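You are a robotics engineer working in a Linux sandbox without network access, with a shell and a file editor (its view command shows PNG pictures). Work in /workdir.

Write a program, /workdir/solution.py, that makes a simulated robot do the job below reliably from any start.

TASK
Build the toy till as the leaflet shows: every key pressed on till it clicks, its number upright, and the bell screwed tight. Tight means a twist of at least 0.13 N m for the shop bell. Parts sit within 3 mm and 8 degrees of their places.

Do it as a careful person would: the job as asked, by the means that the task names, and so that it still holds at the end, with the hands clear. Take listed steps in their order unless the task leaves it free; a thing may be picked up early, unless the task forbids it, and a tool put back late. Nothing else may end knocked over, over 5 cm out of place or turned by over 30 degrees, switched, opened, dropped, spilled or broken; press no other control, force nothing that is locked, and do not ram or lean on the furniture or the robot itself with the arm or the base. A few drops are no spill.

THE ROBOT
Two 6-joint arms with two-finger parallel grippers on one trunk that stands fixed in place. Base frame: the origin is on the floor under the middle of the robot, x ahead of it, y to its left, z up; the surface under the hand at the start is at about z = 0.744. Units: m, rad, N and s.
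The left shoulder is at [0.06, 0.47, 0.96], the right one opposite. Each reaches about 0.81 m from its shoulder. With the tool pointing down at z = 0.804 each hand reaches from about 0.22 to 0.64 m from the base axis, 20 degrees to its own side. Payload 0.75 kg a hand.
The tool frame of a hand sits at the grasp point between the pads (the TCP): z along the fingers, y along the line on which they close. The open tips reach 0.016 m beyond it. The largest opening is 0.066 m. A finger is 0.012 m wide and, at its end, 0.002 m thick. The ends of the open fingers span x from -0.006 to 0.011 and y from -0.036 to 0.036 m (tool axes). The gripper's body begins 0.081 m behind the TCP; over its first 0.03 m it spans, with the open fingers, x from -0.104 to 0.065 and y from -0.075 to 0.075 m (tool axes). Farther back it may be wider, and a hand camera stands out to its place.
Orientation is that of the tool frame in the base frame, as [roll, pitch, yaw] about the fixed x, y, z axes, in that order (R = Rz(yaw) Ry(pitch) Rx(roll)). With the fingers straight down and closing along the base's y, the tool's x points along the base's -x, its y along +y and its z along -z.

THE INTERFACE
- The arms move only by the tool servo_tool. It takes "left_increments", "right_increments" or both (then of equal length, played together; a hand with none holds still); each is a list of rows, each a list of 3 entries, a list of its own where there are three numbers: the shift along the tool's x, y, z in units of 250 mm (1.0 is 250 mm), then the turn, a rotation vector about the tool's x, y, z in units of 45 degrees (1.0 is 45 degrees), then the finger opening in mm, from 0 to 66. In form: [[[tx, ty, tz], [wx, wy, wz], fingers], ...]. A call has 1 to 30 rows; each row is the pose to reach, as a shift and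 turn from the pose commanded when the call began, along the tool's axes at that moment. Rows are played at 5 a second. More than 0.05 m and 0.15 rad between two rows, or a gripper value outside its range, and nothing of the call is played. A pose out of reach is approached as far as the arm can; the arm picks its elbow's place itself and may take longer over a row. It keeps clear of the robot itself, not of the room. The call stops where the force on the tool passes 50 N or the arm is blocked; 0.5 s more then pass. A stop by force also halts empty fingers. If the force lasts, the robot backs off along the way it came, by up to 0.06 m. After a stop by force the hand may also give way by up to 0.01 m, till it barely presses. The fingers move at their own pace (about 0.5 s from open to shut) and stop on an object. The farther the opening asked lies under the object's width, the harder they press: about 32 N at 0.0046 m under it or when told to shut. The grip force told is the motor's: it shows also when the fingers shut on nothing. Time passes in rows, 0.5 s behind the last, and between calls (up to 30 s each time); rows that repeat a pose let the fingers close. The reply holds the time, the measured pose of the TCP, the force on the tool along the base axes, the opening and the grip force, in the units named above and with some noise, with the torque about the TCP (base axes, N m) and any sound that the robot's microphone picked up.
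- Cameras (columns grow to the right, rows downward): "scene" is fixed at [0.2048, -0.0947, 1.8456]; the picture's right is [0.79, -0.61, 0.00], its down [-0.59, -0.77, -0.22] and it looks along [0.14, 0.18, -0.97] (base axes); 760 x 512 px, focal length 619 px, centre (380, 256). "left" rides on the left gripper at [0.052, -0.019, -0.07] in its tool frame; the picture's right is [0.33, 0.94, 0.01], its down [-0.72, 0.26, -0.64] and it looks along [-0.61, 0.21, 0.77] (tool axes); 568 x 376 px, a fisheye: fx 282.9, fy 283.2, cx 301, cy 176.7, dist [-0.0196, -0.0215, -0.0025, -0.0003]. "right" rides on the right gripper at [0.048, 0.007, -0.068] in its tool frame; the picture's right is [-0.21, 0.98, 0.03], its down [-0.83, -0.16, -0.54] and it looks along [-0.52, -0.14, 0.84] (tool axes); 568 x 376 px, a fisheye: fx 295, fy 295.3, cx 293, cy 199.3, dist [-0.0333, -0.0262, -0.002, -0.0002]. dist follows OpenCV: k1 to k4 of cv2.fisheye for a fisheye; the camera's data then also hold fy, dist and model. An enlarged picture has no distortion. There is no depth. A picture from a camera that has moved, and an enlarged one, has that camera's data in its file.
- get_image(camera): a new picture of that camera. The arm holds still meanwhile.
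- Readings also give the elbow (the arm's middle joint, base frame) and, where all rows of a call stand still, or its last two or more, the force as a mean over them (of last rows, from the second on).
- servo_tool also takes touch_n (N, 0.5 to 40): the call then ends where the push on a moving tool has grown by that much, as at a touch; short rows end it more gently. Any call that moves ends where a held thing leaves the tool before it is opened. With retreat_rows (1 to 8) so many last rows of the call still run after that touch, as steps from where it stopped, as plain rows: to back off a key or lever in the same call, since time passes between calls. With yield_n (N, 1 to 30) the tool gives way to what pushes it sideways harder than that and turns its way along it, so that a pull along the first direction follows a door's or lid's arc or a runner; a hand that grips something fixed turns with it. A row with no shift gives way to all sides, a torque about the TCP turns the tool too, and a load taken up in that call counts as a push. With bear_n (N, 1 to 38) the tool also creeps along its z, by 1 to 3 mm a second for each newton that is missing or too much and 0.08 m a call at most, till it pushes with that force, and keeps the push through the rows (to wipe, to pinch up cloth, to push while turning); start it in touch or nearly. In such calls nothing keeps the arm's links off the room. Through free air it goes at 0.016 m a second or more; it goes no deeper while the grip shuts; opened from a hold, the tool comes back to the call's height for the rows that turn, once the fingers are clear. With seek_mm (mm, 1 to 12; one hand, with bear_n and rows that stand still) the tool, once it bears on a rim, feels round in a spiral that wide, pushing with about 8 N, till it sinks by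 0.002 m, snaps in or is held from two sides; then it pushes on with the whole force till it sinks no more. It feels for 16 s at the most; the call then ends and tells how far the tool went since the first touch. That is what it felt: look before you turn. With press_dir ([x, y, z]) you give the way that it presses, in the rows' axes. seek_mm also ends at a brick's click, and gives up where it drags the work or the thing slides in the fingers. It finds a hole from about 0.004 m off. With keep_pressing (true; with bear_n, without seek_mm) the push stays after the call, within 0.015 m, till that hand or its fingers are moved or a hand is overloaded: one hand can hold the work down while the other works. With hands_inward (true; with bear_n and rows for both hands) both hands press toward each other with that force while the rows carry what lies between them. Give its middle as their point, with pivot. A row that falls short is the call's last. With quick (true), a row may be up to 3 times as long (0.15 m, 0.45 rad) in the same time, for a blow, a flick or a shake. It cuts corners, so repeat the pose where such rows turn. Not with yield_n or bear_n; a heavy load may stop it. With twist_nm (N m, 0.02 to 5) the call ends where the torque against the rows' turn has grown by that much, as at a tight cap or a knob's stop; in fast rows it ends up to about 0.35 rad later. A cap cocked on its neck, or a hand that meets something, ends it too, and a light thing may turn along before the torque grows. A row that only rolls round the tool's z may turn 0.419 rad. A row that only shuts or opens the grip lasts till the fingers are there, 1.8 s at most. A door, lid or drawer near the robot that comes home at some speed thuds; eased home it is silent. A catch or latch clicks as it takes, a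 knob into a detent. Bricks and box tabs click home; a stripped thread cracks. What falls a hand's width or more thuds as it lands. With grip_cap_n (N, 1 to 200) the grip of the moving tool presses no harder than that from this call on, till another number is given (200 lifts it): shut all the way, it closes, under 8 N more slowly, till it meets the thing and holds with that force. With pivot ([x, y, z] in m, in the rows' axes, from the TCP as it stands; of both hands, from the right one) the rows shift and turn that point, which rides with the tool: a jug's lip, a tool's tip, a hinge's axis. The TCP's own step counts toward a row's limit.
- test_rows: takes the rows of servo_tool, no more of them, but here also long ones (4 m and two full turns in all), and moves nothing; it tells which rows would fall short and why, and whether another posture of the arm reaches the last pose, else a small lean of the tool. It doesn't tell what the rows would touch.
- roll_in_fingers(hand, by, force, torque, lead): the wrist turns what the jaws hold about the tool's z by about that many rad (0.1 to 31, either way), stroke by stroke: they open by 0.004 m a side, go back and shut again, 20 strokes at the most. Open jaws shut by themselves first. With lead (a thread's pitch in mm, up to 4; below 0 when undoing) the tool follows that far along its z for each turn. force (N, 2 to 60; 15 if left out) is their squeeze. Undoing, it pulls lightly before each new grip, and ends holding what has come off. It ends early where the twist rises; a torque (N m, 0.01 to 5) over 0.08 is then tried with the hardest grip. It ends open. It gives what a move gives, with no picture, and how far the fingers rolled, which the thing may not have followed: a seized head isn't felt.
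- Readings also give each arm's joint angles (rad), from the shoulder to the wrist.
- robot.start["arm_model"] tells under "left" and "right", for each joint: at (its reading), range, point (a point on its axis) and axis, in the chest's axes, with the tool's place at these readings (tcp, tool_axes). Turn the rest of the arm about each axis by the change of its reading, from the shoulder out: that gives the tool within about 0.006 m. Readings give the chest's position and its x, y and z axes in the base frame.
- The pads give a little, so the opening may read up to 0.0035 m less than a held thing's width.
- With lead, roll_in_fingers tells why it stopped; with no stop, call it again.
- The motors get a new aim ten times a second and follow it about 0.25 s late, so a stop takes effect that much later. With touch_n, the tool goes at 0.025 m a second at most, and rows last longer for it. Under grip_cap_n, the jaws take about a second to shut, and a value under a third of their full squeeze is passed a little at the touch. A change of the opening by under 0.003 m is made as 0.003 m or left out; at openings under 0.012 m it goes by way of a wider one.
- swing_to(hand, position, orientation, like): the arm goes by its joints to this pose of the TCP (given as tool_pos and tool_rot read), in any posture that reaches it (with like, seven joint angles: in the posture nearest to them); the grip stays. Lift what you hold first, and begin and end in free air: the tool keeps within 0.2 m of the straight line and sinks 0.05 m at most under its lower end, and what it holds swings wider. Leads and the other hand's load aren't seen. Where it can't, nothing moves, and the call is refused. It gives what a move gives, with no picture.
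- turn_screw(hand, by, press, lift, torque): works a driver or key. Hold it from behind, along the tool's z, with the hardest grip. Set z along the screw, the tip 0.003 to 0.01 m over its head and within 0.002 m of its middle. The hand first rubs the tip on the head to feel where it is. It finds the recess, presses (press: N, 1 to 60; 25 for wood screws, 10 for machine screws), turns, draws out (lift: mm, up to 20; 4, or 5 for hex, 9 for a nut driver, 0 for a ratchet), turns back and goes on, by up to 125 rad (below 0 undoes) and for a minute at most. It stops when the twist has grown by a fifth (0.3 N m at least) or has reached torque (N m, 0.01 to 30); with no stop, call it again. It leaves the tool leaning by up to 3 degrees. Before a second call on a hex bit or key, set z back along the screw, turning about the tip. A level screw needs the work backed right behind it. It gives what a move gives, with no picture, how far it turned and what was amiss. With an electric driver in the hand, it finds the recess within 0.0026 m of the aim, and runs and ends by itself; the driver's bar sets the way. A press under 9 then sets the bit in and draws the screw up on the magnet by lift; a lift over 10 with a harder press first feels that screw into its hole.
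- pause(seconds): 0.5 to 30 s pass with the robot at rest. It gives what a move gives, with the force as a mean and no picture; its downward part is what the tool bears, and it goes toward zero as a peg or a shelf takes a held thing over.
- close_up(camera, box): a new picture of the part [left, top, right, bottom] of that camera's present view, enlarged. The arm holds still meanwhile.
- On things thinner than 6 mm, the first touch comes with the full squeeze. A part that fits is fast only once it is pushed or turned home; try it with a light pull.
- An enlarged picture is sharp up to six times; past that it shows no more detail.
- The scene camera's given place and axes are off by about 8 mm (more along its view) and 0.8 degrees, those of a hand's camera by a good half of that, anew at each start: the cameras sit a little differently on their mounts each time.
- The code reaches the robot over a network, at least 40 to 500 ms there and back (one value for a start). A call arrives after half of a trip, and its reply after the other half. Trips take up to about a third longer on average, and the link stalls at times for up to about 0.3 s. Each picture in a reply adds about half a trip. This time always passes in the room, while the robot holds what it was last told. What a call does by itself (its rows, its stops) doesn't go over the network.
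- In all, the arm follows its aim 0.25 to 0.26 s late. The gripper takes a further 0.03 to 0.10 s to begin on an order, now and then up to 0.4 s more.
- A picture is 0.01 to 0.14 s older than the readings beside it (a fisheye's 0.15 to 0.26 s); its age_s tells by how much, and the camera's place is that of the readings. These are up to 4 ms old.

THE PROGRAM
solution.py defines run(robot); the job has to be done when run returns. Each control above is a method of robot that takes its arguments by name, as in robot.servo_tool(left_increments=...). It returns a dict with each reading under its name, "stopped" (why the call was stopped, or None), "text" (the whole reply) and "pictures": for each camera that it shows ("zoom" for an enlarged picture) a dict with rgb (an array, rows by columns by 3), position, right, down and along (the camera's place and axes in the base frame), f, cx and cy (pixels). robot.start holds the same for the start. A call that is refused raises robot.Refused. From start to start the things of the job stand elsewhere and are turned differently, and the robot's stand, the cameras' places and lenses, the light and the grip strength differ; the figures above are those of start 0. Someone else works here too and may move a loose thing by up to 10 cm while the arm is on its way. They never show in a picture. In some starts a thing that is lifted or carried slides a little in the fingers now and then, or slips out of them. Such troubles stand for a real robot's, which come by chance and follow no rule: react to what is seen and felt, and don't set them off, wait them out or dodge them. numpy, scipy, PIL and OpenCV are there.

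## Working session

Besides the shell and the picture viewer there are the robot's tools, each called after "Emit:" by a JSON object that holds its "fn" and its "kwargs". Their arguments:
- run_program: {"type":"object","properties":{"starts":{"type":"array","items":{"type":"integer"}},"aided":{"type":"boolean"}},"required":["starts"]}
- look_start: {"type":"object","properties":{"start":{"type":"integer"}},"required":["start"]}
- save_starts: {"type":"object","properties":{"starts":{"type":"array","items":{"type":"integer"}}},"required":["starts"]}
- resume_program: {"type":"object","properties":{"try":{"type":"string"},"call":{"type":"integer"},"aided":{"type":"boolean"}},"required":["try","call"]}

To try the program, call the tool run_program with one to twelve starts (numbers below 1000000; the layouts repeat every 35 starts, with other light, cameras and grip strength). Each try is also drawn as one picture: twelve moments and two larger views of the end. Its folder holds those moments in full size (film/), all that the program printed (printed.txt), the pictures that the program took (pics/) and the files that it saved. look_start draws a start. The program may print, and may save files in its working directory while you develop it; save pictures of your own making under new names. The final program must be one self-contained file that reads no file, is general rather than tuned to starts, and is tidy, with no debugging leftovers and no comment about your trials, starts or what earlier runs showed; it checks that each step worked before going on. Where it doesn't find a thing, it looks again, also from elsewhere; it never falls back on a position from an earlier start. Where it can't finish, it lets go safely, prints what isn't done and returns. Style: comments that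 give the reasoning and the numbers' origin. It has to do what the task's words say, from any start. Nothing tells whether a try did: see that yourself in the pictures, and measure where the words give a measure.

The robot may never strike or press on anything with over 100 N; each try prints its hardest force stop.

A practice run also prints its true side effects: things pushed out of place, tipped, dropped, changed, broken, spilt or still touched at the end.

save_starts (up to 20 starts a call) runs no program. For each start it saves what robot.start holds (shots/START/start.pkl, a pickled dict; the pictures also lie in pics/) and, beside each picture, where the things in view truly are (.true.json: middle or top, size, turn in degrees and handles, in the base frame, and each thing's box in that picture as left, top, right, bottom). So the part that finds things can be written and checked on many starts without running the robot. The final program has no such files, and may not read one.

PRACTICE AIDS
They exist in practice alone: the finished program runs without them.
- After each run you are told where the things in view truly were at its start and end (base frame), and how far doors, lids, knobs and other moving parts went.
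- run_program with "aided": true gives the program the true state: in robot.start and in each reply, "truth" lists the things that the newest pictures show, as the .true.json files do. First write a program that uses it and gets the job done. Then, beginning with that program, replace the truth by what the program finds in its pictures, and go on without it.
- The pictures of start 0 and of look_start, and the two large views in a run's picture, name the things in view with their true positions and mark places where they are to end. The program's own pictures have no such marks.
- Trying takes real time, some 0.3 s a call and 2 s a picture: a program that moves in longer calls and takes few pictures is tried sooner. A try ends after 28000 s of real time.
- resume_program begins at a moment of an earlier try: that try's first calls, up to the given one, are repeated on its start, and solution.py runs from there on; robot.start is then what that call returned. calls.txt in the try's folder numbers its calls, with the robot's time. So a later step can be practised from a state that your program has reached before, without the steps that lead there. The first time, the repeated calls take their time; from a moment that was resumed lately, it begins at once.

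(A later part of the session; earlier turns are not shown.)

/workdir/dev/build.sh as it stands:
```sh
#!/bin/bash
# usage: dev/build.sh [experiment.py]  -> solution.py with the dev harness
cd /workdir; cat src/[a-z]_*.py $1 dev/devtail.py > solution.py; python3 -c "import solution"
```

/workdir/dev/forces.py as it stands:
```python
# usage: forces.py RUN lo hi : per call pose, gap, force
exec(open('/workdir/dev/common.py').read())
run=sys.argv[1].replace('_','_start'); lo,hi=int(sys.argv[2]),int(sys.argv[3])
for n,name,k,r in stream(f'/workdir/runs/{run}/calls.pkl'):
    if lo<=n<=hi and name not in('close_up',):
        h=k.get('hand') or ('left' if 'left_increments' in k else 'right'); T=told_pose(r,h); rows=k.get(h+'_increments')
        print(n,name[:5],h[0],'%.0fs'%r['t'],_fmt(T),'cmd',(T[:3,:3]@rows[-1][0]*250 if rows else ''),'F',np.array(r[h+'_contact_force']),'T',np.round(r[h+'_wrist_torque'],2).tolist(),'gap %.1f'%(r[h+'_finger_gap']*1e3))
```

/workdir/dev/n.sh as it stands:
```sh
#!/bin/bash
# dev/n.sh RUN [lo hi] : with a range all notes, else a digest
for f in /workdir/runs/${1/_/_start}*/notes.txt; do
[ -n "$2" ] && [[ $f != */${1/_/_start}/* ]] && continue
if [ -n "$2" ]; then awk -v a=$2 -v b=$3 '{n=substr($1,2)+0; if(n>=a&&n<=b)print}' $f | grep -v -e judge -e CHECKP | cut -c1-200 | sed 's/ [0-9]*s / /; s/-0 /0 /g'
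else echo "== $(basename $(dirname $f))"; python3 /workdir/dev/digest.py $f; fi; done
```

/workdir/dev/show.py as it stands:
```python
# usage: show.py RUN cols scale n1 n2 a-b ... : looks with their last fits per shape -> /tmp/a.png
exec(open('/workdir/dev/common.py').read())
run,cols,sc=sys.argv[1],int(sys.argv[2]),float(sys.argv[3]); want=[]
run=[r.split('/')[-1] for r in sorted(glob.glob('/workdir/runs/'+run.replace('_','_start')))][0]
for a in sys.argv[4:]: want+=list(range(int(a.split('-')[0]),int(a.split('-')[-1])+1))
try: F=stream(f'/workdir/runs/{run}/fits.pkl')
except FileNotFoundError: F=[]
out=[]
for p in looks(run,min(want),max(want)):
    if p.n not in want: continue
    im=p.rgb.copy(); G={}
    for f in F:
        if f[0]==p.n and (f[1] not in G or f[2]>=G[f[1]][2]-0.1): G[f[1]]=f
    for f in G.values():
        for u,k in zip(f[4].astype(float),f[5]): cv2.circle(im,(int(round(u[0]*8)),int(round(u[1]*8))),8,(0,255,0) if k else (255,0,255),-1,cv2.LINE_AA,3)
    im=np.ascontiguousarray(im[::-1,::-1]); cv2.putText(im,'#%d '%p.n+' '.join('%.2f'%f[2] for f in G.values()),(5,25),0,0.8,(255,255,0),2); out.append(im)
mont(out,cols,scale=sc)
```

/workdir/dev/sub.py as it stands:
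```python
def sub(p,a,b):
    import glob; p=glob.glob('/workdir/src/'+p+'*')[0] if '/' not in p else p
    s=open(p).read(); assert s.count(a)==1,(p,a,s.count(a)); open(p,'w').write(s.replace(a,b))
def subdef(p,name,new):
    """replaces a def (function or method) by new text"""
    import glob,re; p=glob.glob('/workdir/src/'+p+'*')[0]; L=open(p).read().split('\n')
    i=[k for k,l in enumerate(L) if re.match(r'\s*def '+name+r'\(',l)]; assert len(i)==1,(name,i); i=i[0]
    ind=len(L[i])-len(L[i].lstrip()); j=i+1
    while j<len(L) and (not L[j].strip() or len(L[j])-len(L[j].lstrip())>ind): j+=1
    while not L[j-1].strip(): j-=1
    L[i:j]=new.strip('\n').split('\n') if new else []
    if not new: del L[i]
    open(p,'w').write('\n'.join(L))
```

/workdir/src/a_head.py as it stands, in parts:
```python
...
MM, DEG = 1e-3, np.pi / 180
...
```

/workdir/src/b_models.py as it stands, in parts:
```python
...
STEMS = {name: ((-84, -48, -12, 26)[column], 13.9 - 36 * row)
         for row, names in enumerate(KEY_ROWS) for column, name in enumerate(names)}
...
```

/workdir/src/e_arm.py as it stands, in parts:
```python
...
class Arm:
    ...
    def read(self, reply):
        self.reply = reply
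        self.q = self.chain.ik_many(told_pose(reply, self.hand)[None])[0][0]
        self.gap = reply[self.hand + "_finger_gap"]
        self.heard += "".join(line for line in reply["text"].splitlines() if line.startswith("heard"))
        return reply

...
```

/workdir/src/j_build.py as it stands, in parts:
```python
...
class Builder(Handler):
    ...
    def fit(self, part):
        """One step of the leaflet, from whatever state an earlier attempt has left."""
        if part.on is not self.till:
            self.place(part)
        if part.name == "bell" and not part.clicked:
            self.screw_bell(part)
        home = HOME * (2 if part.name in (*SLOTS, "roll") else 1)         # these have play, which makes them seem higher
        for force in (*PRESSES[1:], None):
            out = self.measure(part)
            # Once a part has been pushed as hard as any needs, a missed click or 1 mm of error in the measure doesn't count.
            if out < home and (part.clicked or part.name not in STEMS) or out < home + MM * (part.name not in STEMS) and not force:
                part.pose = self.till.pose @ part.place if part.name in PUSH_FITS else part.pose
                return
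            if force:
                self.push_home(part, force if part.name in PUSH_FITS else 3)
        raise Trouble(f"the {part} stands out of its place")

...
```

```bash
cd /workdir && ls runs/039_start106 | head -20; cat src/b_parts.py; grep -h "proud roll" runs/039_*/notes.txt | head -30
```

```text
calls.pkl
calls.txt
cp
film
film.png
fits.pkl
looks.pkl
notes.txt
pics
printed.txt
solution.py


# The printed signs as pen strokes: x,y in mm on the key's top, strokes parted by semicolons.
STROKES = {
    "0": "0,5 2,4 3,1 3,-1 2,-4 0,-5 -2,-4 -3,-1 -3,1 -2,4 0,5; -4,-7.3 4,-7.3",
    "1": "-2,3 0,5 0,-5; -2,-5 2,-5",
    "2": "-3,3 -2,5 1,5 3,3 2,0 -2,-3 -3,-5 3,-5",
    "3": "-3,3 -1,5 1,5 3,3 2,1 0,0 2,-1 3,-3 1,-5 -1,-5 -3,-3",
    "4": "2,-5 2,5 1,5 -3.5,-2.7 3.5,-2.7",
    "5": "2.5,5 -2,5 -3,0 0,1 2,0 3,-2 2,-4.5 0,-5 -3,-4",
    "6": "3,4 1,5 -1,5 -3,1 -3,-2 -1,-5 1,-5 3,-2 2,1 -1,1 -3,-1; -4,-7.3 4,-7.3",
    "7": "-3,5 3,5 0,-1 -1,-5",
    "8": "0,0 2,1 3,3 1,5 -1,5 -3,3 -2,1 2,-1 3,-3 1,-5 -1,-5 -3,-3 -2,-1 0,0; -4,-7.3 4,-7.3",
    "9": "-3,-4 -1,-5 1,-5 3,-1 3,2 1,5 -1,5 -3,2 -2,-1 1,-1 3,1; -4,-7.3 4,-7.3",
    "total": "-4.5,2.6 4.5,2.6; -4.5,-2.6 4.5,-2.6",
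}
X, Y, Z = np.eye(3)


def sign_image(name):
    """The sign at 2 px a mm, 18 mm square."""
    image = np.zeros((144, 144), np.float32)
    for stroke in STROKES[name].split(";"):
        points = np.array([pair.split(",") for pair in stroke.split()], float)
        cv2.polylines(image, [np.int32(points * 8 + 72)], False, 1, 10 if points[0, 1] < -7 else 16)
    return cv2.GaussianBlur(cv2.resize(image, (36, 36), interpolation=cv2.INTER_AREA), (0, 0), 0.8)


SIGNS = {name: sign_image(name) for name in STROKES}


def turns(axis, count, flip=None):
    """Equal turns about an axis; with flip, each also after a half turn about that other axis."""
    flips = [np.eye(3)] if flip is None else [np.eye(3), turn(flip * np.pi)]
    return np.array([pose(R=turn(axis * 2 * np.pi * k / count) @ F) for F in flips for k in range(count)])


class Part:
    """One piece of the kit: its shape, how it is held, where it belongs, and where it is.

    grips: (point, closing axis, width, how far the fingertips pass the point), in mm;
    twins: turns that leave it as good as it was; lookalikes: turns that leave its outline as it was;
    rests: the ways it can lie, as (turn, the yaw after which that repeats), the usual one first.
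    """

    def __init__(self, name, colour, scale, solids, place, grips, rests, twins=turns(Z, 1), lookalikes=turns(Z, 1)):
        self.name, self.colour, self.scale = name, colour, scale
        self.solids = [solid.resized(scale) for solid in solids]
        self.points = np.vstack([solid.points for solid in self.solids])
        self.points = self.points[ConvexHull(self.points).vertices]
        self.middle = (self.points.min(0) + self.points.max(0)) / 2
        self.radius = norm(self.points - self.middle).max()
        self.place = pose(np.array(place) * MM * scale)
        self.twins, self.lookalikes = twins, lookalikes
        # A grasp is the tool's pose in the part's frame: each grip from every side, but no two that twins make alike.
        self.grasps, self.widths = np.zeros((0, 4, 4)), []
        for (point, axis, width, beyond), way, angle in itertools.product(grips, (1, -1), np.arange(0, 360, 7.5)):
            R = turn(axis * angle * DEG) @ np.c_[np.cross(way * axis, -Z if axis[2] == 0 else Y), way * axis, -Z if axis[2] == 0 else Y]
            tip = FINGERTIP * [name != "bell", 1, 1]             # the bell has to turn on the wrist's own axis
            grasp = pose((point + R[:, 2] * beyond) * MM * scale - R @ tip, R)
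            if not np.any(np.abs((twins @ grasp)[:, None] - self.grasps).max((2, 3)) < 1e-6):
                self.grasps, self.widths = np.r_[self.grasps, [grasp]], np.r_[self.widths, width * MM * scale]
        self.rests = [(pose([0, 0, -(self.points @ R[2]).min()], R), period * DEG) for R, period in rests]
        self.done = self.clicked = False
        self.tried = []                              # the tool's poses at failed attempts; the next had better come from another side
        self.lose()

    def lose(self):
        """pose: where it is; score: how good that sighting was; on: the rack or the till, if it rides on one."""
        self.pose, self.score, self.on = None, 0.0, None

    def __str__(self):
        return f"key {self.name}" if self.name in STEMS else f"{self.name} coin" if self.name in SLOTS else self.name


def kit(scale):
    """The till, the rack in which the coins come, and then the pieces in the leaflet's order."""
    level, on_side, on_end = np.eye(3), Rx(90 * DEG), Ry(90 * DEG)
    parts = [Part("till", "red", scale, TILL, (0, 0, 0),
                  [((*STEMS[name], 55), axis, 8.75, 3) for name, axis in (("total", X), ("9", X), ("9", Y), ("6", X), ("6", Y))],
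                  [(level, 360)]),
             Part("rack", "wood", scale, [block("wood", 151.3, 41.4, 0, 13, 3, bevel=0.5)], (0, 0, 0), [], [(level, 180)])]

    shape = [block("yellow", 150, 112, 3, 34, 5.5), block("yellow", 150, 112, 2, 3, 1.5), block(None, 146, 108, 0, 2),
             lathed("blue", ((6.4, -56), (9.1, -73), (6.6, -78)), 1, (0, 0, 18))]
    shape += [block("shade", 45.5, 103.2, 34, 34.02, 0, x) for x in (-48.85, 0, 48.85)]
    grips = [((0, y, 20), X, 51.8, 4) for y in (-24, -12, 0)]                           # across both dividers
    grips += [((x, y, 22), Y, 4, 3) for x, y in ((-49, -54), (49, -54), (0, 54))]       # by the front or back wall
    grips += [((x, 0, 22), X, 3, 3) for x in (-73.3, 73.3)]                             # by a side wall
    parts.append(Part("drawer", "yellow", scale, shape, (0, -24.7, SILL), grips, [(level, 360)], lookalikes=turns(Z, 2)))

    dome = [(17 * np.cos(a), 5.5 + 9.3 * np.sin(a)) for a in np.linspace(0, 1.4, 6)]
    shape = [lathed("chrome", ((17, -7), (17, 5.5))), lathed("chrome", dome, edges=False),
             lathed("chrome", ((2.5, 14.5), (3.1, 20), (2, 21.4)), edges=False)]
    parts.append(Part("bell", "chrome", scale, shape, (*STUD, 65.4), [((0, 0, 0), Y, 34, 3.5)], [(level, 1)], turns(Z, 24)))

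    for name in [*"".join(KEY_ROWS), "total"]:
        colour = "green" if name == "total" else "blue" if name in "789" else "yellow" if name in "456" else "grey"
        shape = [block(colour, 20.85, 56.85 if name == "total" else 20.85, -7.5, 7.5, 2.85, bevel=1)]
        common = name, colour, scale, shape, (*STEMS[name], DECK + 7.5)
        if name == "total":
            parts.append(Part(*common, [((0, 0, 0), X, 21, 3.5), ((0, 0, 0), Y, 57, 3.5)], [(level, 180), (on_end, 180)],
                              turns(Z, 2), turns(Z, 2, X)))
        else:
            parts.append(Part(*common, [((0, 0, 0), axis, 21, 3.5) for axis in (X, Y)], [(level, 90), (on_side, 180)],
                              lookalikes=turns(Z, 4, X)))

    for name, colour in (("brown", "brown"), ("silver", "grey"), ("gold", "brown")):
        y, r = SLOTS[name][0], SLOTS[name][1] / 2
        shape = [lathed(colour, ((r - 0.7, -2.5), (r, -1.8), (r, 1.8), (r - 0.7, 2.5)), 1)]
        parts.append(Part(name, colour, scale, shape, (80, y, DECK + r), [((0, 0, 0), Y, 5, -2.5), ((0, 0, 0), X, 2 * r, 1.5)],
                          [(on_side, 1), (level, 180)], turns(Y, 48, Z)))

    shape = [lathed("grey", ((15.8, -16), (15.8, 16)), 0), lathed("blue", ((3, -28), (3.9, -27), (3.9, 27), (3, 28)), 0)]
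    parts.append(Part("roll", "grey", scale, shape, (*FORKS, 70.6), [((0, 0, 0), Y, 31.6, 7)], [(level, 180)], turns(X, 2, Z)))

    shape = [Solid("grey", ring(19, 19, -21.4, 1), ring(22, 22, -19.9, 1.8), ring(22, 22, 17.3, 1.8), ring(19, 19, 18.8, 1)),
             block("grey", 14, 14, -33, -21.4), block("grey", 14, 14, 18.8, 33, bevel=2)]
    parts.append(Part("post", "grey", scale, shape, (*SOCKET, SOCKET_TOP + 21.4), [((0, 0, 3), Y, 22, 6)],
                      [(level, 90), (on_side, 360)], turns(Z, 4)))

    shape = [block("blue", 84, 24, -20, 20, 3, bevel=1.5)]
    parts.append(Part("display", "blue", scale, shape, (*SOCKET, SOCKET_TOP + 60.2), [((0, 0, 0), Y, 24, 3), ((0, 0, 0), Z, 40, 3)],
                      [(level, 180), (on_side, 180), (on_end, 180)], lookalikes=turns(Z, 2, X)))
    return {part.name: part for part in parts}
#907 1179s proud roll 1 <-0.7 -0.2 0.6 y-0.1 t0.2>
#976 1272s proud roll 0.98 <-0.4 -0.7 -0.3 y-0.3 t1.0>
#912 1186s proud roll 1 <0.6 0.7 0.2 y-0.0 t0.4>
#978 1274s proud roll 1 <1.5 1.1 0.6 y-0.0 t0.8>
#956 1398s proud roll 1 <0.2 -0.1 1.0 y-0.3 t0.2>
#1045 1541s proud roll 0.99 <0.7 1.1 2.3 y0.2 t1.1>
#1048 1544s proud roll 1 <0.9 1.1 2.3 y0.1 t1.1>
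#1027 1489s proud roll 0.99 <-0.7 -0.6 0.8 y-0.0 t0.4>
#1092 1584s proud roll 1 <-0.3 -0.6 0.6 y0.2 t0.5>
#959 1425s proud roll 1 <1.4 -0.1 1.3 y-0.2 t0.2>
#1029 1526s proud roll 0.99 <0.8 -0.7 -0.1 y-0.3 t0.8>
#980 1567s proud roll 1 <0.5 -0.1 1.5 y-0.2 t0.6>
#1040 1659s proud roll 1 <1.7 1.0 2.6 y0.1 t0.8>
#1043 1663s proud roll 0.99 <2.1 1.0 2.9 y0.1 t0.8>
#884 1189s proud roll 1 <0.5 -0.5 1.5 y-0.3 t0.2>
#955 1294s proud roll 1 <1.0 0.7 1.8 y-0.2 t0.2>
#958 1297s proud roll 1 <1.2 0.7 2.1 y-0.2 t0.2>
```

```bash
cd /workdir && cat > /tmp/e.py <<'EOF'
exec(open('/workdir/dev/sub.py').read())
sub('j_build','''            # Once a part has been pushed as hard as any needs, a missed click or 1 mm of error in the measure doesn't count.
            if out < home and (part.clicked or part.name not in STEMS) or out < home + MM * (part.name not in STEMS) and not force:
''','''            # A key's click tells more than the camera. Once a part has been pushed as hard as any needs,
            # a click that wasn't heard or 1 mm of error in the measure doesn't count.
            if (part.clicked if part.name in STEMS else out < home) or not force and out < home + MM * (part.name not in STEMS):
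''')
EOF
python3 /tmp/e.py; dev/build.sh; rm -rf runs/031_* runs/032_*; df -h /workdir | tail -1
```

```text
/dev/vda        252G  5.6G   76G   7% /
```

Emit:
{"fn": "run_program", "kwargs": {"starts": [134,105,107,109,110,111,101,102]}}

```text
start 134: the program ran to its end; ended at 1510 s after 1002 calls; force stops 0; side effects: none; picture: runs/040_start134/film.png
truly, at the start (base frame, m): till body middle [0.561, -0.237, 0.776], turned -88.0 degrees; cash insert middle [0.586, -0.001, 0.753], turned 11.0 degrees; display post middle [0.623, -0.601, 0.77], turned -79.0 degrees; price display middle [0.336, -0.361, 0.756], turned -152.0 degrees; paper roll middle [0.364, -0.272, 0.751], turned 143.0 degrees; gold play coin middle [0.354, -0.54, 0.757], turned 76.0 degrees; silver play coin middle [0.377, -0.442, 0.755], turned 76.0 degrees; brown play coin middle [0.365, -0.492, 0.753], turned 76.0 degrees; number five key middle [0.423, 0.063, 0.743], turned 25.0 degrees; number seven key middle [0.404, -0.214, 0.743], turned 60.0 degrees; number two key middle [0.427, -0.33, 0.743], turned -64.0 degrees; number nine key middle [0.359, -0.162, 0.743], turned -20.0 degrees; number one key middle [0.377, 0.215, 0.743], turned 118.0 degrees; number zero key middle [0.315, -0.108, 0.743], turned 46.0 degrees; number eight key middle [0.532, 0.179, 0.743], turned -147.0 degrees; number three key middle [0.404, -0.038, 0.743], turned -66.0 degrees
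truly, at the end (base frame, m): till body middle [0.396, -0.072, 0.776], turned -166.0 degrees; cash insert middle [0.388, -0.035, 0.759], turned -166.0 degrees; display post middle [0.461, -0.122, 0.825], turned -76.0 degrees; price display middle [0.461, -0.122, 0.867], turned -166.0 degrees; paper roll middle [0.329, -0.146, 0.809], turned -166.0 degrees; gold play coin middle [0.312, -0.088, 0.806], turned -166.0 degrees; silver play coin middle [0.304, -0.056, 0.804], turned -166.0 degrees; brown play coin middle [0.296, -0.025, 0.802], turned -166.0 degrees; number five key middle [0.44, -0.036, 0.796], turned -166.0 degrees; number seven key middle [0.487, -0.065, 0.796], turned -166.0 degrees; number two key middle [0.431, 0.001, 0.796], turned -167.0 degrees; number nine key middle [0.412, -0.083, 0.796], turned -166.0 degrees; number one key middle [0.468, 0.01, 0.796], turned -166.0 degrees; number zero key middle [0.354, -0.018, 0.796], turned -166.0 degrees; number eight key middle [0.449, -0.074, 0.796], turned -167.0 degrees; number three key middle [0.393, -0.008, 0.796], turned -166.0 degrees
bell: tightened with 0.20 N m
The till is built.
real 1466 s, cpu 50 s, 509 MB

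start 105: the program ran to its end; ended at 1654 s after 1105 calls; force stops 0; side effects: none; picture: runs/040_start105/film.png
truly, at the start (base frame, m): till body middle [0.477, -0.036, 0.783], turned -96.0 degrees; cash insert middle [0.574, 0.24, 0.761], turned 91.0 degrees; display post middle [0.369, -0.244, 0.777], turned -176.0 degrees; price display middle [0.609, -0.28, 0.764], turned 108.0 degrees; paper roll middle [0.424, -0.354, 0.76], turned -29.0 degrees; gold play coin middle [0.287, -0.262, 0.765], turned 78.0 degrees; silver play coin middle [0.306, -0.171, 0.763], turned 78.0 degrees; brown play coin middle [0.296, -0.217, 0.761], turned 78.0 degrees; number five key middle [0.258, 0.12, 0.752], turned -4.0 degrees; number seven key middle [0.455, 0.439, 0.752], turned -7.0 degrees; number two key middle [0.307, -0.091, 0.752], turned -172.0 degrees; number nine key middle [0.463, 0.124, 0.752], turned 106.0 degrees; number one key middle [0.343, 0.463, 0.752], turned -174.0 degrees; number zero key middle [0.267, 0.08, 0.752], turned 30.0 degrees; number eight key middle [0.536, 0.121, 0.752], turned -18.0 degrees; number three key middle [0.327, 0.374, 0.752], turned -28.0 degrees
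truly, at the end (base frame, m): till body middle [0.353, -0.009, 0.783], turned -164.0 degrees; cash insert middle [0.344, 0.025, 0.767], turned -164.0 degrees; display post middle [0.415, -0.053, 0.828], turned -164.0 degrees; price display middle [0.415, -0.054, 0.868], turned -163.0 degrees; paper roll middle [0.294, -0.08, 0.814], turned 16.0 degrees; gold play coin middle [0.274, -0.027, 0.811], turned -165.0 degrees; silver play coin middle [0.268, 0.002, 0.809], turned -165.0 degrees; brown play coin middle [0.259, 0.03, 0.807], turned -164.0 degrees; number five key middle [0.393, 0.025, 0.802], turned -164.0 degrees; number seven key middle [0.437, 0.001, 0.802], turned -164.0 degrees; number two key middle [0.383, 0.06, 0.802], turned -164.0 degrees; number nine key middle [0.368, -0.019, 0.802], turned -164.0 degrees; number one key middle [0.417, 0.07, 0.802], turned -164.0 degrees; number zero key middle [0.312, 0.039, 0.802], turned -164.0 degrees; number eight key middle [0.402, -0.009, 0.802], turned -164.0 degrees; number three key middle [0.348, 0.05, 0.802], turned -164.0 degrees
bell: tightened with 0.20 N m
The till is built.
real 1596 s, cpu 66 s, 461 MB

start 107: the program ran to its end; ended at 1616 s after 1041 calls; force stops 0; side effects: none; picture: runs/040_start107/film.png
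truly, at the start (base frame, m): till body middle [0.563, -0.127, 0.779], turned -86.0 degrees; cash insert middle [0.504, 0.263, 0.758], turned 102.0 degrees; display post middle [0.415, -0.239, 0.773], turned -122.0 degrees; price display middle [0.717, -0.39, 0.761], turned 54.0 degrees; paper roll middle [0.335, -0.489, 0.757], turned -114.0 degrees; gold play coin middle [0.394, -0.377, 0.761], turned 116.0 degrees; silver play coin middle [0.434, -0.46, 0.76], turned -64.0 degrees; brown play coin middle [0.415, -0.42, 0.758], turned 115.0 degrees; number five key middle [0.298, -0.195, 0.748], turned 163.0 degrees; number seven key middle [0.356, 0.227, 0.748], turned 23.0 degrees; number two key middle [0.386, 0.062, 0.748], turned -111.0 degrees; number nine key middle [0.31, 0.299, 0.748], turned -142.0 degrees; number one key middle [0.289, 0.243, 0.748], turned -20.0 degrees; number zero key middle [0.259, 0.148, 0.748], turned -103.0 degrees; number eight key middle [0.5, 0.038, 0.748], turned -32.0 degrees; number three key middle [0.575, 0.026, 0.748], turned 3.0 degrees
truly, at the end (base frame, m): till body middle [0.371, -0.002, 0.779], turned -166.0 degrees; cash insert middle [0.363, 0.032, 0.764], turned -166.0 degrees; display post middle [0.431, -0.048, 0.824], turned 14.0 degrees; price display middle [0.431, -0.047, 0.863], turned -166.0 degrees; paper roll middle [0.308, -0.07, 0.81], turned 14.0 degrees; gold play coin middle [0.294, -0.017, 0.807], turned 14.0 degrees; silver play coin middle [0.287, 0.012, 0.805], turned -165.0 degrees; brown play coin middle [0.279, 0.041, 0.803], turned 14.0 degrees; number five key middle [0.411, 0.031, 0.798], turned -166.0 degrees; number seven key middle [0.454, 0.005, 0.798], turned -166.0 degrees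; number two key middle [0.403, 0.065, 0.798], turned -166.0 degrees; number nine key middle [0.385, -0.013, 0.798], turned -166.0 degrees; number one key middle [0.437, 0.074, 0.798], turned -166.0 degrees; number zero key middle [0.332, 0.047, 0.798], turned -167.0 degrees; number eight key middle [0.42, -0.004, 0.798], turned -166.0 degrees; number three key middle [0.368, 0.056, 0.798], turned -166.0 degrees
something lies where the key 0 was to be set down
something lies where the key 8 was to be set down
bell: tightened with 0.21 N m
The till is built.
real 1522 s, cpu 54 s, 403 MB

start 109: the program ran to its end; ended at 1559 s after 1124 calls; force stops 0; side effects: none; picture: runs/040_start109/film.png
truly, at the start (base frame, m): till body middle [0.564, -0.039, 0.778], turned 164.0 degrees; cash insert middle [0.587, 0.266, 0.756], turned -179.0 degrees; display post middle [0.653, -0.263, 0.772], turned -56.0 degrees; price display middle [0.365, -0.101, 0.759], turned -147.0 degrees; paper roll middle [0.592, -0.379, 0.755], turned 14.0 degrees; gold play coin middle [0.348, -0.289, 0.76], turned 122.0 degrees; silver play coin middle [0.398, -0.37, 0.758], turned 123.0 degrees; brown play coin middle [0.374, -0.33, 0.756], turned -57.0 degrees; number five key middle [0.406, 0.148, 0.746], turned 79.0 degrees; number seven key middle [0.63, 0.12, 0.746], turned 8.0 degrees; number two key middle [0.407, 0.321, 0.746], turned -28.0 degrees; number nine key middle [0.29, 0.031, 0.746], turned 111.0 degrees; number one key middle [0.467, 0.105, 0.746], turned -82.0 degrees; number zero key middle [0.354, 0.128, 0.746], turned 137.0 degrees; number eight key middle [0.398, 0.225, 0.746], turned 13.0 degrees; number three key middle [0.388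, 0.27, 0.746], turned -32.0 degrees
truly, at the end (base frame, m): till body middle [0.4, -0.012, 0.778], turned -168.0 degrees; cash insert middle [0.393, 0.023, 0.762], turned -168.0 degrees; display post middle [0.459, -0.063, 0.824], turned -78.0 degrees; price display middle [0.459, -0.063, 0.864], turned -168.0 degrees; paper roll middle [0.334, -0.079, 0.809], turned 12.0 degrees; gold play coin middle [0.321, -0.024, 0.806], turned -170.0 degrees; silver play coin middle [0.314, 0.006, 0.804], turned 11.0 degrees; brown play coin middle [0.307, 0.035, 0.802], turned -169.0 degrees; number five key middle [0.443, 0.019, 0.797], turned -168.0 degrees; number seven key middle [0.486, -0.009, 0.797], turned -169.0 degrees; number two key middle [0.436, 0.055, 0.797], turned -169.0 degrees; number nine key middle [0.414, -0.024, 0.797], turned -169.0 degrees; number one key middle [0.471, 0.062, 0.797], turned -168.0 degrees; number zero key middle [0.362, 0.04, 0.797], turned -168.0 degrees; number eight key middle [0.45, -0.016, 0.797], turned -168.0 degrees; number three key middle [0.4, 0.048, 0.797], turned -168.0 degrees
bell: tightened with 0.24 N m
the key 2 could not be taken
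the key 3 could not be taken
the key 3 could not be taken
The till is built.
real 1490 s, cpu 62 s, 419 MB

start 110: the program ran to its end; ended at 1661 s after 1094 calls; force stops 0; side effects: none; picture: runs/040_start110/film.png
truly, at the start (base frame, m): till body middle [0.562, 0.036, 0.785], turned -48.0 degrees; cash insert middle [0.567, 0.351, 0.764], turned -80.0 degrees; display post middle [0.576, -0.25, 0.779], turned -151.0 degrees; price display middle [0.442, -0.053, 0.767], turned 107.0 degrees; paper roll middle [0.723, -0.319, 0.763], turned -23.0 degrees; gold play coin middle [0.352, -0.28, 0.768], turned 100.0 degrees; silver play coin middle [0.336, -0.192, 0.766], turned 100.0 degrees; brown play coin middle [0.344, -0.237, 0.764], turned 100.0 degrees; number five key middle [0.331, 0.083, 0.755], turned 76.0 degrees; number seven key middle [0.315, 0.469, 0.755], turned -173.0 degrees; number two key middle [0.37, -0.072, 0.755], turned -180.0 degrees; number nine key middle [0.31, 0.05, 0.755], turned 118.0 degrees; number one key middle [0.312, 0.308, 0.755], turned -173.0 degrees; number zero key middle [0.374, 0.177, 0.755], turned -171.0 degrees; number eight key middle [0.458, 0.33, 0.755], turned 70.0 degrees; number three key middle [0.544, 0.216, 0.755], turned 61.0 degrees
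truly, at the end (base frame, m): till body middle [0.4, 0.026, 0.785], turned -165.0 degrees; cash insert middle [0.392, 0.058, 0.77], turned -165.0 degrees; display post middle [0.459, -0.018, 0.828], turned -165.0 degrees; price display middle [0.459, -0.018, 0.866], turned -165.0 degrees; paper roll middle [0.34, -0.041, 0.814], turned 15.0 degrees; gold play coin middle [0.326, 0.01, 0.812], turned -166.0 degrees; silver play coin middle [0.317, 0.038, 0.81], turned -166.0 degrees; brown play coin middle [0.311, 0.065, 0.808], turned -165.0 degrees; number five key middle [0.439, 0.057, 0.803], turned -166.0 degrees; number seven key middle [0.481, 0.033, 0.803], turned -165.0 degrees; number two key middle [0.43, 0.091, 0.803], turned -165.0 degrees; number nine key middle [0.414, 0.016, 0.803], turned -165.0 degrees; number one key middle [0.463, 0.099, 0.803], turned -165.0 degrees; number zero key middle [0.362, 0.073, 0.803], turned -165.0 degrees; number eight key middle [0.447, 0.024, 0.803], turned -166.0 degrees; number three key middle [0.397, 0.082, 0.803], turned -165.0 degrees
bell: tightened with 0.21 N m
the roll doesn't go into its seat
The till is built.
real 1648 s, cpu 59 s, 463 MB

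start 111: the program ran to its end; ended at 1639 s after 1192 calls; force stops 6, the hardest at 50 N; side effects: none; picture: runs/040_start111/film.png
truly, at the start (base frame, m): till body middle [0.531, -0.026, 0.784], turned -101.0 degrees; cash insert middle [0.48, 0.3, 0.76], turned 79.0 degrees; display post middle [0.393, -0.022, 0.777], turned 171.0 degrees; price display middle [0.455, -0.372, 0.763], turned -150.0 degrees; paper roll middle [0.271, -0.238, 0.759], turned -160.0 degrees; gold play coin middle [0.388, -0.291, 0.764], turned -121.0 degrees; silver play coin middle [0.341, -0.379, 0.762], turned 62.0 degrees; brown play coin middle [0.364, -0.336, 0.76], turned 64.0 degrees; number five key middle [0.363, 0.343, 0.75], turned 10.0 degrees; number seven key middle [0.634, 0.213, 0.75], turned -93.0 degrees; number two key middle [0.342, 0.198, 0.75], turned 34.0 degrees; number nine key middle [0.31, 0.131, 0.75], turned 102.0 degrees; number one key middle [0.285, 0.324, 0.75], turned -118.0 degrees; number zero key middle [0.346, 0.007, 0.75], turned -123.0 degrees; number eight key middle [0.337, 0.522, 0.75], turned -149.0 degrees; number three key middle [0.512, 0.149, 0.75], turned -161.0 degrees
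truly, at the end (base frame, m): till body middle [0.354, 0.015, 0.784], turned 180.0 degrees; cash insert middle [0.355, 0.053, 0.766], turned 180.0 degrees; display post middle [0.405, -0.049, 0.832], turned 89.0 degrees; price display middle [0.405, -0.05, 0.875], turned 180.0 degrees; paper roll middle [0.269, -0.04, 0.817], turned 0.0 degrees; gold play coin middle [0.268, 0.02, 0.814], turned -1.0 degrees; silver play coin middle [0.268, 0.052, 0.812], turned 179.0 degrees; brown play coin middle [0.268, 0.084, 0.809], turned 179.0 degrees; number five key middle [0.405, 0.039, 0.804], turned -180.0 degrees; number seven key middle [0.444, 0.0, 0.804], turned -180.0 degrees; number two key middle [0.405, 0.077, 0.804], turned 180.0 degrees; number nine key middle [0.366, 0.0, 0.804], turned -180.0 degrees; number one key middle [0.444, 0.077, 0.804], turned 180.0 degrees; number zero key middle [0.326, 0.077, 0.804], turned -180.0 degrees; number eight key middle [0.405, 0.0, 0.804], turned 180.0 degrees; number three key middle [0.367, 0.077, 0.804], turned 180.0 degrees
the till could not be carried to its site
the till could not be carried to its site
the till could not be carried to its site
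bell: tightened with 0.22 N m
The till is built.
real 1625 s, cpu 70 s, 495 MB

start 101: the program ran to its end; ended at 1275 s after 1001 calls; force stops 0; side effects: none; picture: runs/040_start101/film.png
truly, at the start (base frame, m): till body middle [0.448, -0.123, 0.78], turned 153.0 degrees; cash insert middle [0.653, 0.194, 0.756], turned 6.0 degrees; display post middle [0.467, -0.267, 0.773], turned 115.0 degrees; price display middle [0.551, -0.474, 0.76], turned -120.0 degrees; paper roll middle [0.357, -0.315, 0.755], turned -94.0 degrees; gold play coin middle [0.405, -0.459, 0.76], turned 110.0 degrees; silver play coin middle [0.439, -0.552, 0.758], turned 110.0 degrees; brown play coin middle [0.422, -0.507, 0.756], turned 110.0 degrees; number five key middle [0.497, 0.14, 0.746], turned 160.0 degrees; number seven key middle [0.365, 0.209, 0.746], turned 87.0 degrees; number two key middle [0.333, 0.143, 0.746], turned 11.0 degrees; number nine key middle [0.378, 0.056, 0.746], turned -65.0 degrees; number one key middle [0.522, 0.025, 0.746], turned 24.0 degrees; number zero key middle [0.309, 0.333, 0.746], turned -54.0 degrees; number eight key middle [0.512, 0.337, 0.746], turned 145.0 degrees; number three key middle [0.451, 0.017, 0.746], turned -126.0 degrees
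truly, at the end (base frame, m): till body middle [0.376, -0.003, 0.78], turned -180.0 degrees; cash insert middle [0.377, 0.034, 0.763], turned -180.0 degrees; display post middle [0.427, -0.066, 0.827], turned 90.0 degrees; price display middle [0.427, -0.066, 0.869], turned -180.0 degrees; paper roll middle [0.293, -0.058, 0.812], turned 1.0 degrees; gold play coin middle [0.291, 0.001, 0.809], turned -1.0 degrees; silver play coin middle [0.291, 0.032, 0.807], turned 0.0 degrees; brown play coin middle [0.291, 0.064, 0.805], turned 0.0 degrees; number five key middle [0.426, 0.02, 0.799], turned -180.0 degrees; number seven key middle [0.464, -0.018, 0.799], turned -180.0 degrees; number two key middle [0.426, 0.058, 0.799], turned -180.0 degrees; number nine key middle [0.388, -0.018, 0.799], turned -180.0 degrees; number one key middle [0.464, 0.058, 0.799], turned -180.0 degrees; number zero key middle [0.348, 0.058, 0.799], turned -180.0 degrees; number eight key middle [0.426, -0.018, 0.799], turned -180.0 degrees; number three key middle [0.388, 0.058, 0.799], turned -180.0 degrees
the till could not be carried to its site
bell: tightened with 0.21 N m
The till is built.
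real 1273 s, cpu 50 s, 390 MB

start 102: the program ran to its end; ended at 1422 s after 981 calls; force stops 0; side effects: none; picture: runs/040_start102/film.png
truly, at the start (base frame, m): till body middle [0.464, 0.059, 0.775], turned -9.0 degrees; cash insert middle [0.438, 0.402, 0.753], turned -95.0 degrees; display post middle [0.285, -0.031, 0.769], turned 60.0 degrees; price display middle [0.41, -0.361, 0.756], turned -15.0 degrees; paper roll middle [0.618, -0.177, 0.751], turned -63.0 degrees; gold play coin middle [0.299, -0.21, 0.757], turned 102.0 degrees; silver play coin middle [0.278, -0.115, 0.754], turned 102.0 degrees; brown play coin middle [0.289, -0.164, 0.752], turned 102.0 degrees; number five key middle [0.325, 0.203, 0.743], turned 134.0 degrees; number seven key middle [0.262, 0.396, 0.743], turned -97.0 degrees; number two key middle [0.467, 0.294, 0.743], turned -106.0 degrees; number nine key middle [0.509, 0.194, 0.743], turned -123.0 degrees; number one key middle [0.282, 0.033, 0.743], turned 79.0 degrees; number zero key middle [0.253, 0.107, 0.743], turned 129.0 degrees; number eight key middle [0.524, 0.538, 0.743], turned 8.0 degrees; number three key middle [0.583, 0.33, 0.743], turned 80.0 degrees
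truly, at the end (base frame, m): till body middle [0.361, 0.063, 0.775], turned 178.0 degrees; cash insert middle [0.362, 0.099, 0.759], turned 178.0 degrees; display post middle [0.408, 0.0, 0.822], turned -2.0 degrees; price display middle [0.408, 0.0, 0.863], turned 178.0 degrees; paper roll middle [0.279, 0.011, 0.807], turned 178.0 degrees; gold play coin middle [0.277, 0.069, 0.804], turned 178.0 degrees; silver play coin middle [0.28, 0.101, 0.802], turned -1.0 degrees; brown play coin middle [0.28, 0.132, 0.8], turned -1.0 degrees; number five key middle [0.411, 0.085, 0.795], turned 179.0 degrees; number seven key middle [0.447, 0.046, 0.795], turned 178.0 degrees; number two key middle [0.412, 0.122, 0.795], turned 178.0 degrees; number nine key middle [0.373, 0.048, 0.795], turned 178.0 degrees; number one key middle [0.449, 0.121, 0.795], turned 178.0 degrees; number zero key middle [0.336, 0.124, 0.795], turned 178.0 degrees; number eight key middle [0.41, 0.047, 0.795], turned 179.0 degrees; number three key middle [0.375, 0.123, 0.795], turned 179.0 degrees
bell: tightened with 0.22 N m
The till is built.
real 1417 s, cpu 48 s, 486 MB
```

```bash
cd /workdir && dev/n.sh 040_
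```

```text
== 040_start101
#317 [stopped in row 15 (right hand): the held thing left the tool; the commanded pose is now the measured one] 
#317 TROUBLE the till could not be carried to its site 
#820 see_held total 0.37 22.2 [0.14 -0.13 0.98 -0.06 -0.2 3.4] 
#824 see_held total 0.99 20.9 [1.1 0.05 6 4.2 8.2 3.1] 
#873 see_held silver 0.99 4.1 [-1.1 0.15 3.6 8.9 0.04 2.8] 
#999 1270s picks 28 | tries drawer:6 bell:3 | proud 19 bell:-3.2
== 040_start102
#930 find display 1 <459.7 -425.7 753.5 y-14.7 t0.0> 
#938 see_held display 0.98 23.5 [-1.5 -0.47 3.6 16.8 2 1.9] 
#979 1417s picks 26 | tries drawer:6 7:2 5:2 6:5 | proud 19 bell:-2.8
== 040_start105
#276 find brown 0.94 <298.4 -217.0 762.0 y76.6 t2.6> 
#1103 1648s picks 26 | tries drawer:9 bell:2 6:2 silver:4 | proud 19 bell:-2.2 total:-2.1 roll:1.0
== 040_start107
#224 TROUBLE something lies where the key 0 was to be set down 
#300 TROUBLE something lies where the key 8 was to be set down 
#1039 1610s picks 30 | tries drawer:6 | proud 19 drawer:-1.1 0:1.1 display:1.2
== 040_start109
#257 see_held 4 0.43 21.4 [0.17 0.5 3.1 -5.6 0.38 6.9] 
#260 see_held 4 0.36 21.4 [0.41 0.61 2.9 -6.6 0.12 6.6] 
#313 see_held display 0.98 23 [-0.15 0.06 3.9 1.2 0.46 -5.2] 
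#759 TROUBLE the key 2 could not be taken 
#825 TROUBLE the key 3 could not be taken 
#867 TROUBLE the key 3 could not be taken 
#1122 1554s picks 29 | tries drawer:6 4:2 | proud 19 bell:-3.8 2:1.0 total:-1.8 roll:1.4
== 040_start110
#915 see_held roll 0.56 29 [0.15 0.05 2.2 4.3 0.91 5.1] x7
#959 TROUBLE the roll doesn't go into its seat 
#961 see_held roll 0.56 29 [0.36 -0.07 -0.07 2 -1.4 2.4] 
#964 see_held roll 0.47 29 [-0.91 0 0.07 1.4 -0.54 2.1] 
#1092 1655s picks 29 | tries drawer:6 bell:4 0:2 roll:9 display:2 | proud 19 bell:-1.0
== 040_start111
#284 find bell 0.92 <619.7 -224.1 749.2 y0.5 t0.0> 
#423 [stopped in row 11 (left hand): the arm was blocked; the commanded pose is now the measured one] x9
#426 [stopped in row 9 (left hand): the force on the tool passed its limit at 50 N (the readings are from after the stop); the com 
#426 TROUBLE the till could not be carried to its site x3
#1085 see_held gold 0.99 4.3 [-0.19 0.15 5.9 9.1 -0.02 -10.1] 
#1190 1634s picks 31 | tries drawer:6 5:2 2:2 brown:2 | proud 19 bell:-1.1 total:-1.8
== 040_start134
#256 find 0 0.97 <373.3 -59.0 741.6 y47.5 t0.0> 
#1000 1505s picks 32 | tries drawer:6 | proud 19 bell:-1.0 9:-2.3 1:1.0 3:1.1 total:-1.0 roll:1.1 post:1.1 display:1.1
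```

```bash
cd /workdir && dev/n.sh 040_109 735 775 | cut -c1-170; echo; dev/n.sh 040_111 412 500 | cut -c1-150
```

```text
#735 see_till 0.93 [-0.17 -0.2 0.11 2.2 -1.1 0.08]
#736 proud 1 0.99 <0.0 0.1 0.8 y1.2 t0.0>
#736 plan 2 left 0.12 1.1 <415.6 317.4 758.4 y-119.2 t172.5> None
#738 see_again 2 0.36 [-0.16 2.6 0 3.14e+03 18.1 0]
#738 plan 2 left 1.1 10.1 <421.4 328.4 752.0 y-118.5 t135.0> <380.0 164.0 748.2 y-60.0 t90.0>
#741 see_again 2 0.95 [0.67 2.1 0 3.14e+03 33.1 0]
#741 plan 2 left 0.12 1.1 <416.3 317.6 758.4 y-119.7 t172.5> None
#744 see_again 2 0.38 [-0.8 2.2 0 3.14e+03 40.1 0]
#744 plan 2 left 1.1 10.1 <421.3 328.5 752.0 y-118.3 t135.0> <380.0 164.0 748.2 y-60.0 t90.0>
#747 see_again 2 0.95 [0.88 2.6 0 3.14e+03 39.2 0]
#747 plan 2 left 0.12 1.1 <416.2 317.2 758.4 y-119.7 t172.5> None
#750 see_again 2 0.38 [-1.2 2.6 0 3.14e+03 32.2 0]
#750 plan 2 left 1.1 10.1 <421.1 328.6 752.0 y-118.5 t135.0> <380.0 164.0 748.2 y-60.0 t90.0>
#753 see_again 2 0.95 [1.1 2.4 0 3.14e+03 22.4 0]
#753 plan 2 left 0.12 1.1 <416.3 317.4 758.4 y-119.3 t172.5> None
#756 see_again 2 0.34 [-1 2.5 0 3.14e+03 19.3 0]
#756 plan 2 left 1.1 10.1 <421.3 328.7 752.0 y-118.6 t135.0> <380.0 164.0 748.2 y-60.0 t90.0>
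#759 see_again 2 0.95 [0.59 2.4 0 3.14e+03 22.1 0]
#759 TROUBLE the key 2 could not be taken
#764 find_till_again 0.86 <404.5 -16.9 739.5 y-169.6 t0.3>
#766 see_again 2 0.97 [-0.16 -0.64 0 0 0 3.7]
#768 see_again 3 0.95 [0.38 0.07 0 0 0 2.7]
#770 see_again 0 0.97 [-0.06 0.17 0 0 0 1.9]
#772 see_again total 0.77 [-0.26 0.09 0 0 0 0.6]
#772 plan 2 left 0.16 1.5 <411.6 310.2 756.8 y60.8 t165.0> None
#775 see_again 2 0.95 [0.02 -0.09 0 0 0 -0.65]

#412 see_again drawer 0.97 [-0.14 -1.9 0 0 0 -0.79]
#414 see_again 1 0.93 [-0.22 0.7 0 0 0 2.6]
#416 see_again 5 0.97 [0.95 -0.26 0 0 0 -1.2]
#419 see_till 0.99 [0.45 0.67 -0.6 -7.1 -0.96 0.92]
#421 steer 0 [1.3 -0.69 0.03]
#422 grip till 9.4 9.4 32.8
#423   REPLY servo_tool [stopped in row 11 (left hand): the arm was blocked; the commanded pose is now the measured one]
#424   REPLY servo_tool [stopped in row 12 (left hand): the force on the tool passed its limit at 50 N (the readings are from after the stop); the com
#425   REPLY servo_tool [stopped in row 10 (left hand): the force on the tool passed its limit at 50 N (the readings are from after the stop); the com
#426   REPLY servo_tool [stopped in row 9 (left hand): the force on the tool passed its limit at 50 N (the readings are from after the stop); the comm
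#426 TROUBLE the till could not be carried to its site
#434 find_till_again 0.99 <520.1 -7.5 742.5 y-102.1 t0.2>
#434 till_move 5.9 left <-12.8 -27.3 71.8 y-90.0 t150.0> <360.0 20.0 741.7 y180.0 t0.0> 12
#438 see_again post 1 [0.25 -0.07 0 0 0 0.34]
#441 see_again 4 0.97 [-0.06 0.49 0 0 0 0.45]
#443 see_again 9 0.97 [-0.23 0.09 0 0 0 -0.2]
#445 see_again drawer 1 [0.02 0.06 0 0 0 -0.22]
#447 see_again 1 0.93 [0.16 -0.06 0 0 0 -0.3]
#449 see_again 5 0.97 [0.08 -0.1 0 0 0 0.66]
#452 see_till 0.99 [0.04 1.2 -1.3 0.51 6.3 3.1]
#455 steer 1 [0.93 0.03 -0.16]
#456 grip till 9.4 9.4 32.9
#457   REPLY servo_tool [stopped in row 11 (left hand): the arm was blocked; the commanded pose is now the measured one]
#458   REPLY servo_tool [stopped in row 12 (left hand): the arm was blocked; the commanded pose is now the measured one]
#459   REPLY servo_tool [stopped in row 12 (left hand): the force on the tool passed its limit at 50 N (the readings are from after the stop); the com
#460   REPLY servo_tool [stopped in row 12 (left hand): the force on the tool passed its limit at 50 N (the readings are from after the stop); the com
#460 TROUBLE the till could not be carried to its site
#468 find_till_again 0.99 <507.9 3.3 742.1 y-103.7 t0.1>
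#468 till_move 4.4 left <-12.8 -27.3 71.8 y-90.0 t150.0> <360.0 20.0 741.7 y180.0 t0.0> 12
#473 see_again post 1 [-0.07 -0.08 0 0 0 -1.9]
#476 see_again 4 0.96 [0.11 -0.17 0 0 0 -0.02]
#478 see_again 9 0.97 [-0.13 -0.01 0 0 0 0.94]
#480 see_again drawer 0.95 [0.25 -0.09 0 0 0 -0.1]
#482 see_again 1 0.93 [0.06 0.2 0 0 0 0.44]
#484 see_again 5 0.97 [-0.04 0.03 0 0 0 -1.5]
#487 see_till 0.99 [-0.05 0.67 -1.1 -0.41 2.7 2]
#489 steer 0 [0.14 0.55 -1]
#490 grip till 9.4 9.4 33.5
#491   REPLY servo_tool [stopped in row 19 (left hand): the force on the tool passed its limit at 50 N (the readings are from after the stop); the com
#492   REPLY servo_tool [stopped in row 30 (left hand): the held thing left the tool; the commanded pose is now the measured one]
#492 TROUBLE the till could not be carried to its site
#499 find_till_again 0.99 <363.2 65.7 742.6 y-140.8 t0.8>
#499 till_move 0.5 left <27.8 -4.6 72.3 y-90.0 t165.0> <360.0 20.0 741.7 y180.0 t0.0> 12
```

```bash
cd /workdir && OMP_NUM_THREADS=1 python3 dev/show.py 040_109 4 0.6 738 741 744 775 && sed -n '/^def read_sign/,/^def identify/p;' src/f_find.py | head -120; grep -n "^def " src/f_find.py; python3 dev/forces.py 040_111 421 427;  python3 dev/forces.py 040_111 489 494; python3 dev/forces.py 040_101 314 320
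```

```text
5:def on_level(pic, pixels, z):
11:def blobs(mask, least):
17:def find_till(pic, table, solids=TILL):
40:def tints_of(pic, logs):
121:def in_reach(point):
126:def settle(pic, solids, T, others, reach, leaning=False):
142:def settle_lying(pic, part, T, others, reach, leaning=False):
150:def locate(pic, part, pixel, reach, level, rests, others, leaning):
169:def seen_on(pic, T, points, normal, others):
177:def sign_match(pic, part, T, others):
194:def screen_match(pic, part, T, others):
211:def knob_match(pic, part, T, others):
220:def inside_of(pic, part, T, others):
233:def speckled(pic, pixels):
239:def judge(pic, part, T, share, others, expected=False):
266:def identify(pic, point, length, level, candidates, others, fallen, leaning):
278:def coins_in_rack(pic, parts, T, others):
421 servo l 472s <505.6 -5.1 813.4 y171.5 t151.5> cmd [  1.6   7.1 -55.7] F [-2.5  1.2  2.2] T [0.16, -0.02, -0.01] gap 33.8
422 servo l 474s <505.7 -5.3 813.4 y171.6 t151.4> cmd [0. 0. 0.] F [-2.   0.8  2.3] T [-0.12, 0.04, -0.21] gap 9.4
423 servo l 476s <500.2 0.0 834.1 y170.2 t154.9> cmd [-79.7  19.6 115.4] F [ 4.1 -4.6 -2.3] T [-0.18, 0.08, 0.07] gap 9.5
424 servo l 479s <496.2 2.7 831.9 y169.4 t155.7> cmd [-86.9  28.   72.1] F [-10.9  14.3  -3.9] T [-0.16, 0.02, 0.09] gap 9.5
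425 servo l 482s <501.3 -2.0 844.9 y169.3 t154.4> cmd [-85.2  28.   70.6] F [ 1.4 -2.2 -1.9] T [-0.02, 0.03, 0.01] gap 9.4
426 servo l 484s <500.0 0.6 842.5 y169.7 t154.6> cmd [-89.1  30.3  60.1] F [-0.9  2.  -2.4] T [-0.24, -0.09, 0.0] gap 9.5
427 servo l 487s <493.4 6.7 813.3 y170.7 t151.5> cmd [ -3.1  10.1 -35. ] F [ 3.3 -6.8  6.1] T [0.28, 0.22, -0.21] gap 9.5
489 servo l 592s <482.3 18.5 814.4 y168.8 t150.9> cmd [ -0.7   6.1 -56.5] F [-0.5 -0.6  2.6] T [0.05, 0.05, 0.01] gap 33.7
490 servo l 594s <482.3 18.8 814.0 y168.7 t151.0> cmd [0. 0. 0.] F [-0.2  0.1  2. ] T [0.13, 0.0, 0.01] gap 9.4
491 servo l 598s <433.4 34.7 838.3 y161.0 t156.0> cmd [-66.4  15.5 116.1] F [-6.6 10.4 -3.6] T [-0.21, 0.15, -0.13] gap 9.5
492 servo l 605s <396.3 39.8 907.7 y124.6 t148.1> cmd [-29.   40.9  62.4] F [ 1.  -2.4  2. ] T [0.13, 0.04, -0.03] gap 0.0
493 servo l 607s <396.1 40.7 907.1 y124.4 t148.4> cmd [0. 0. 0.] F [-0.1 -0.4  0.3] T [-0.03, -0.03, 0.03] gap 20.1
494 servo l 609s <392.9 45.2 944.5 y124.2 t150.8> cmd [-0.3 -0.2 50.1] F [ 0.8  1.  -4.4] T [-0.06, -0.06, -0.03] gap 20.1
314 servo r 315s <420.8 -105.7 860.8 y-122.2 t156.2> cmd [0. 0. 0.] F [-5.5 -5.5  0.7] T [0.08, 0.0, -0.14] gap 33.0
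315 servo r 318s <422.7 -107.3 811.3 y-122.1 t156.8> cmd [ -0.5  -9.5 -54.4] F [0.4 0.9 2.5] T [-0.08, 0.09, -0.02] gap 33.0
316 servo r 319s <423.4 -107.3 811.2 y-122.2 t156.6> cmd [0. 0. 0.] F [0.7 2.3 4.9] T [-0.25, 0.19, 0.04] gap 9.2
317 servo r 323s <392.3 -48.1 860.5 y-116.7 t154.7> cmd [-84.  114.7  57. ] F [0.5 0.  0.8] T [-0.08, 0.06, -0.07] gap 0.0
318 servo r 324s <393.1 -48.7 860.3 y-116.4 t154.8> cmd [0. 0. 0.] F [-1.1 -0.8  0.1] T [0.07, -0.04, 0.02] gap 20.0
319 servo r 326s <389.4 -53.5 895.5 y-116.0 t157.1> cmd [ 0.9 -0.3 47.8] F [ 0.  -0.9 -5.2] T [0.05, -0.05, 0.07] gap 20.0
320 servo r 327s <390.2 -53.5 896.0 y-116.1 t157.1> cmd [0. 0. 0.] F [-0.8 -0.7 -3.5] T [0.07, -0.05, 0.1] gap 0.0
```

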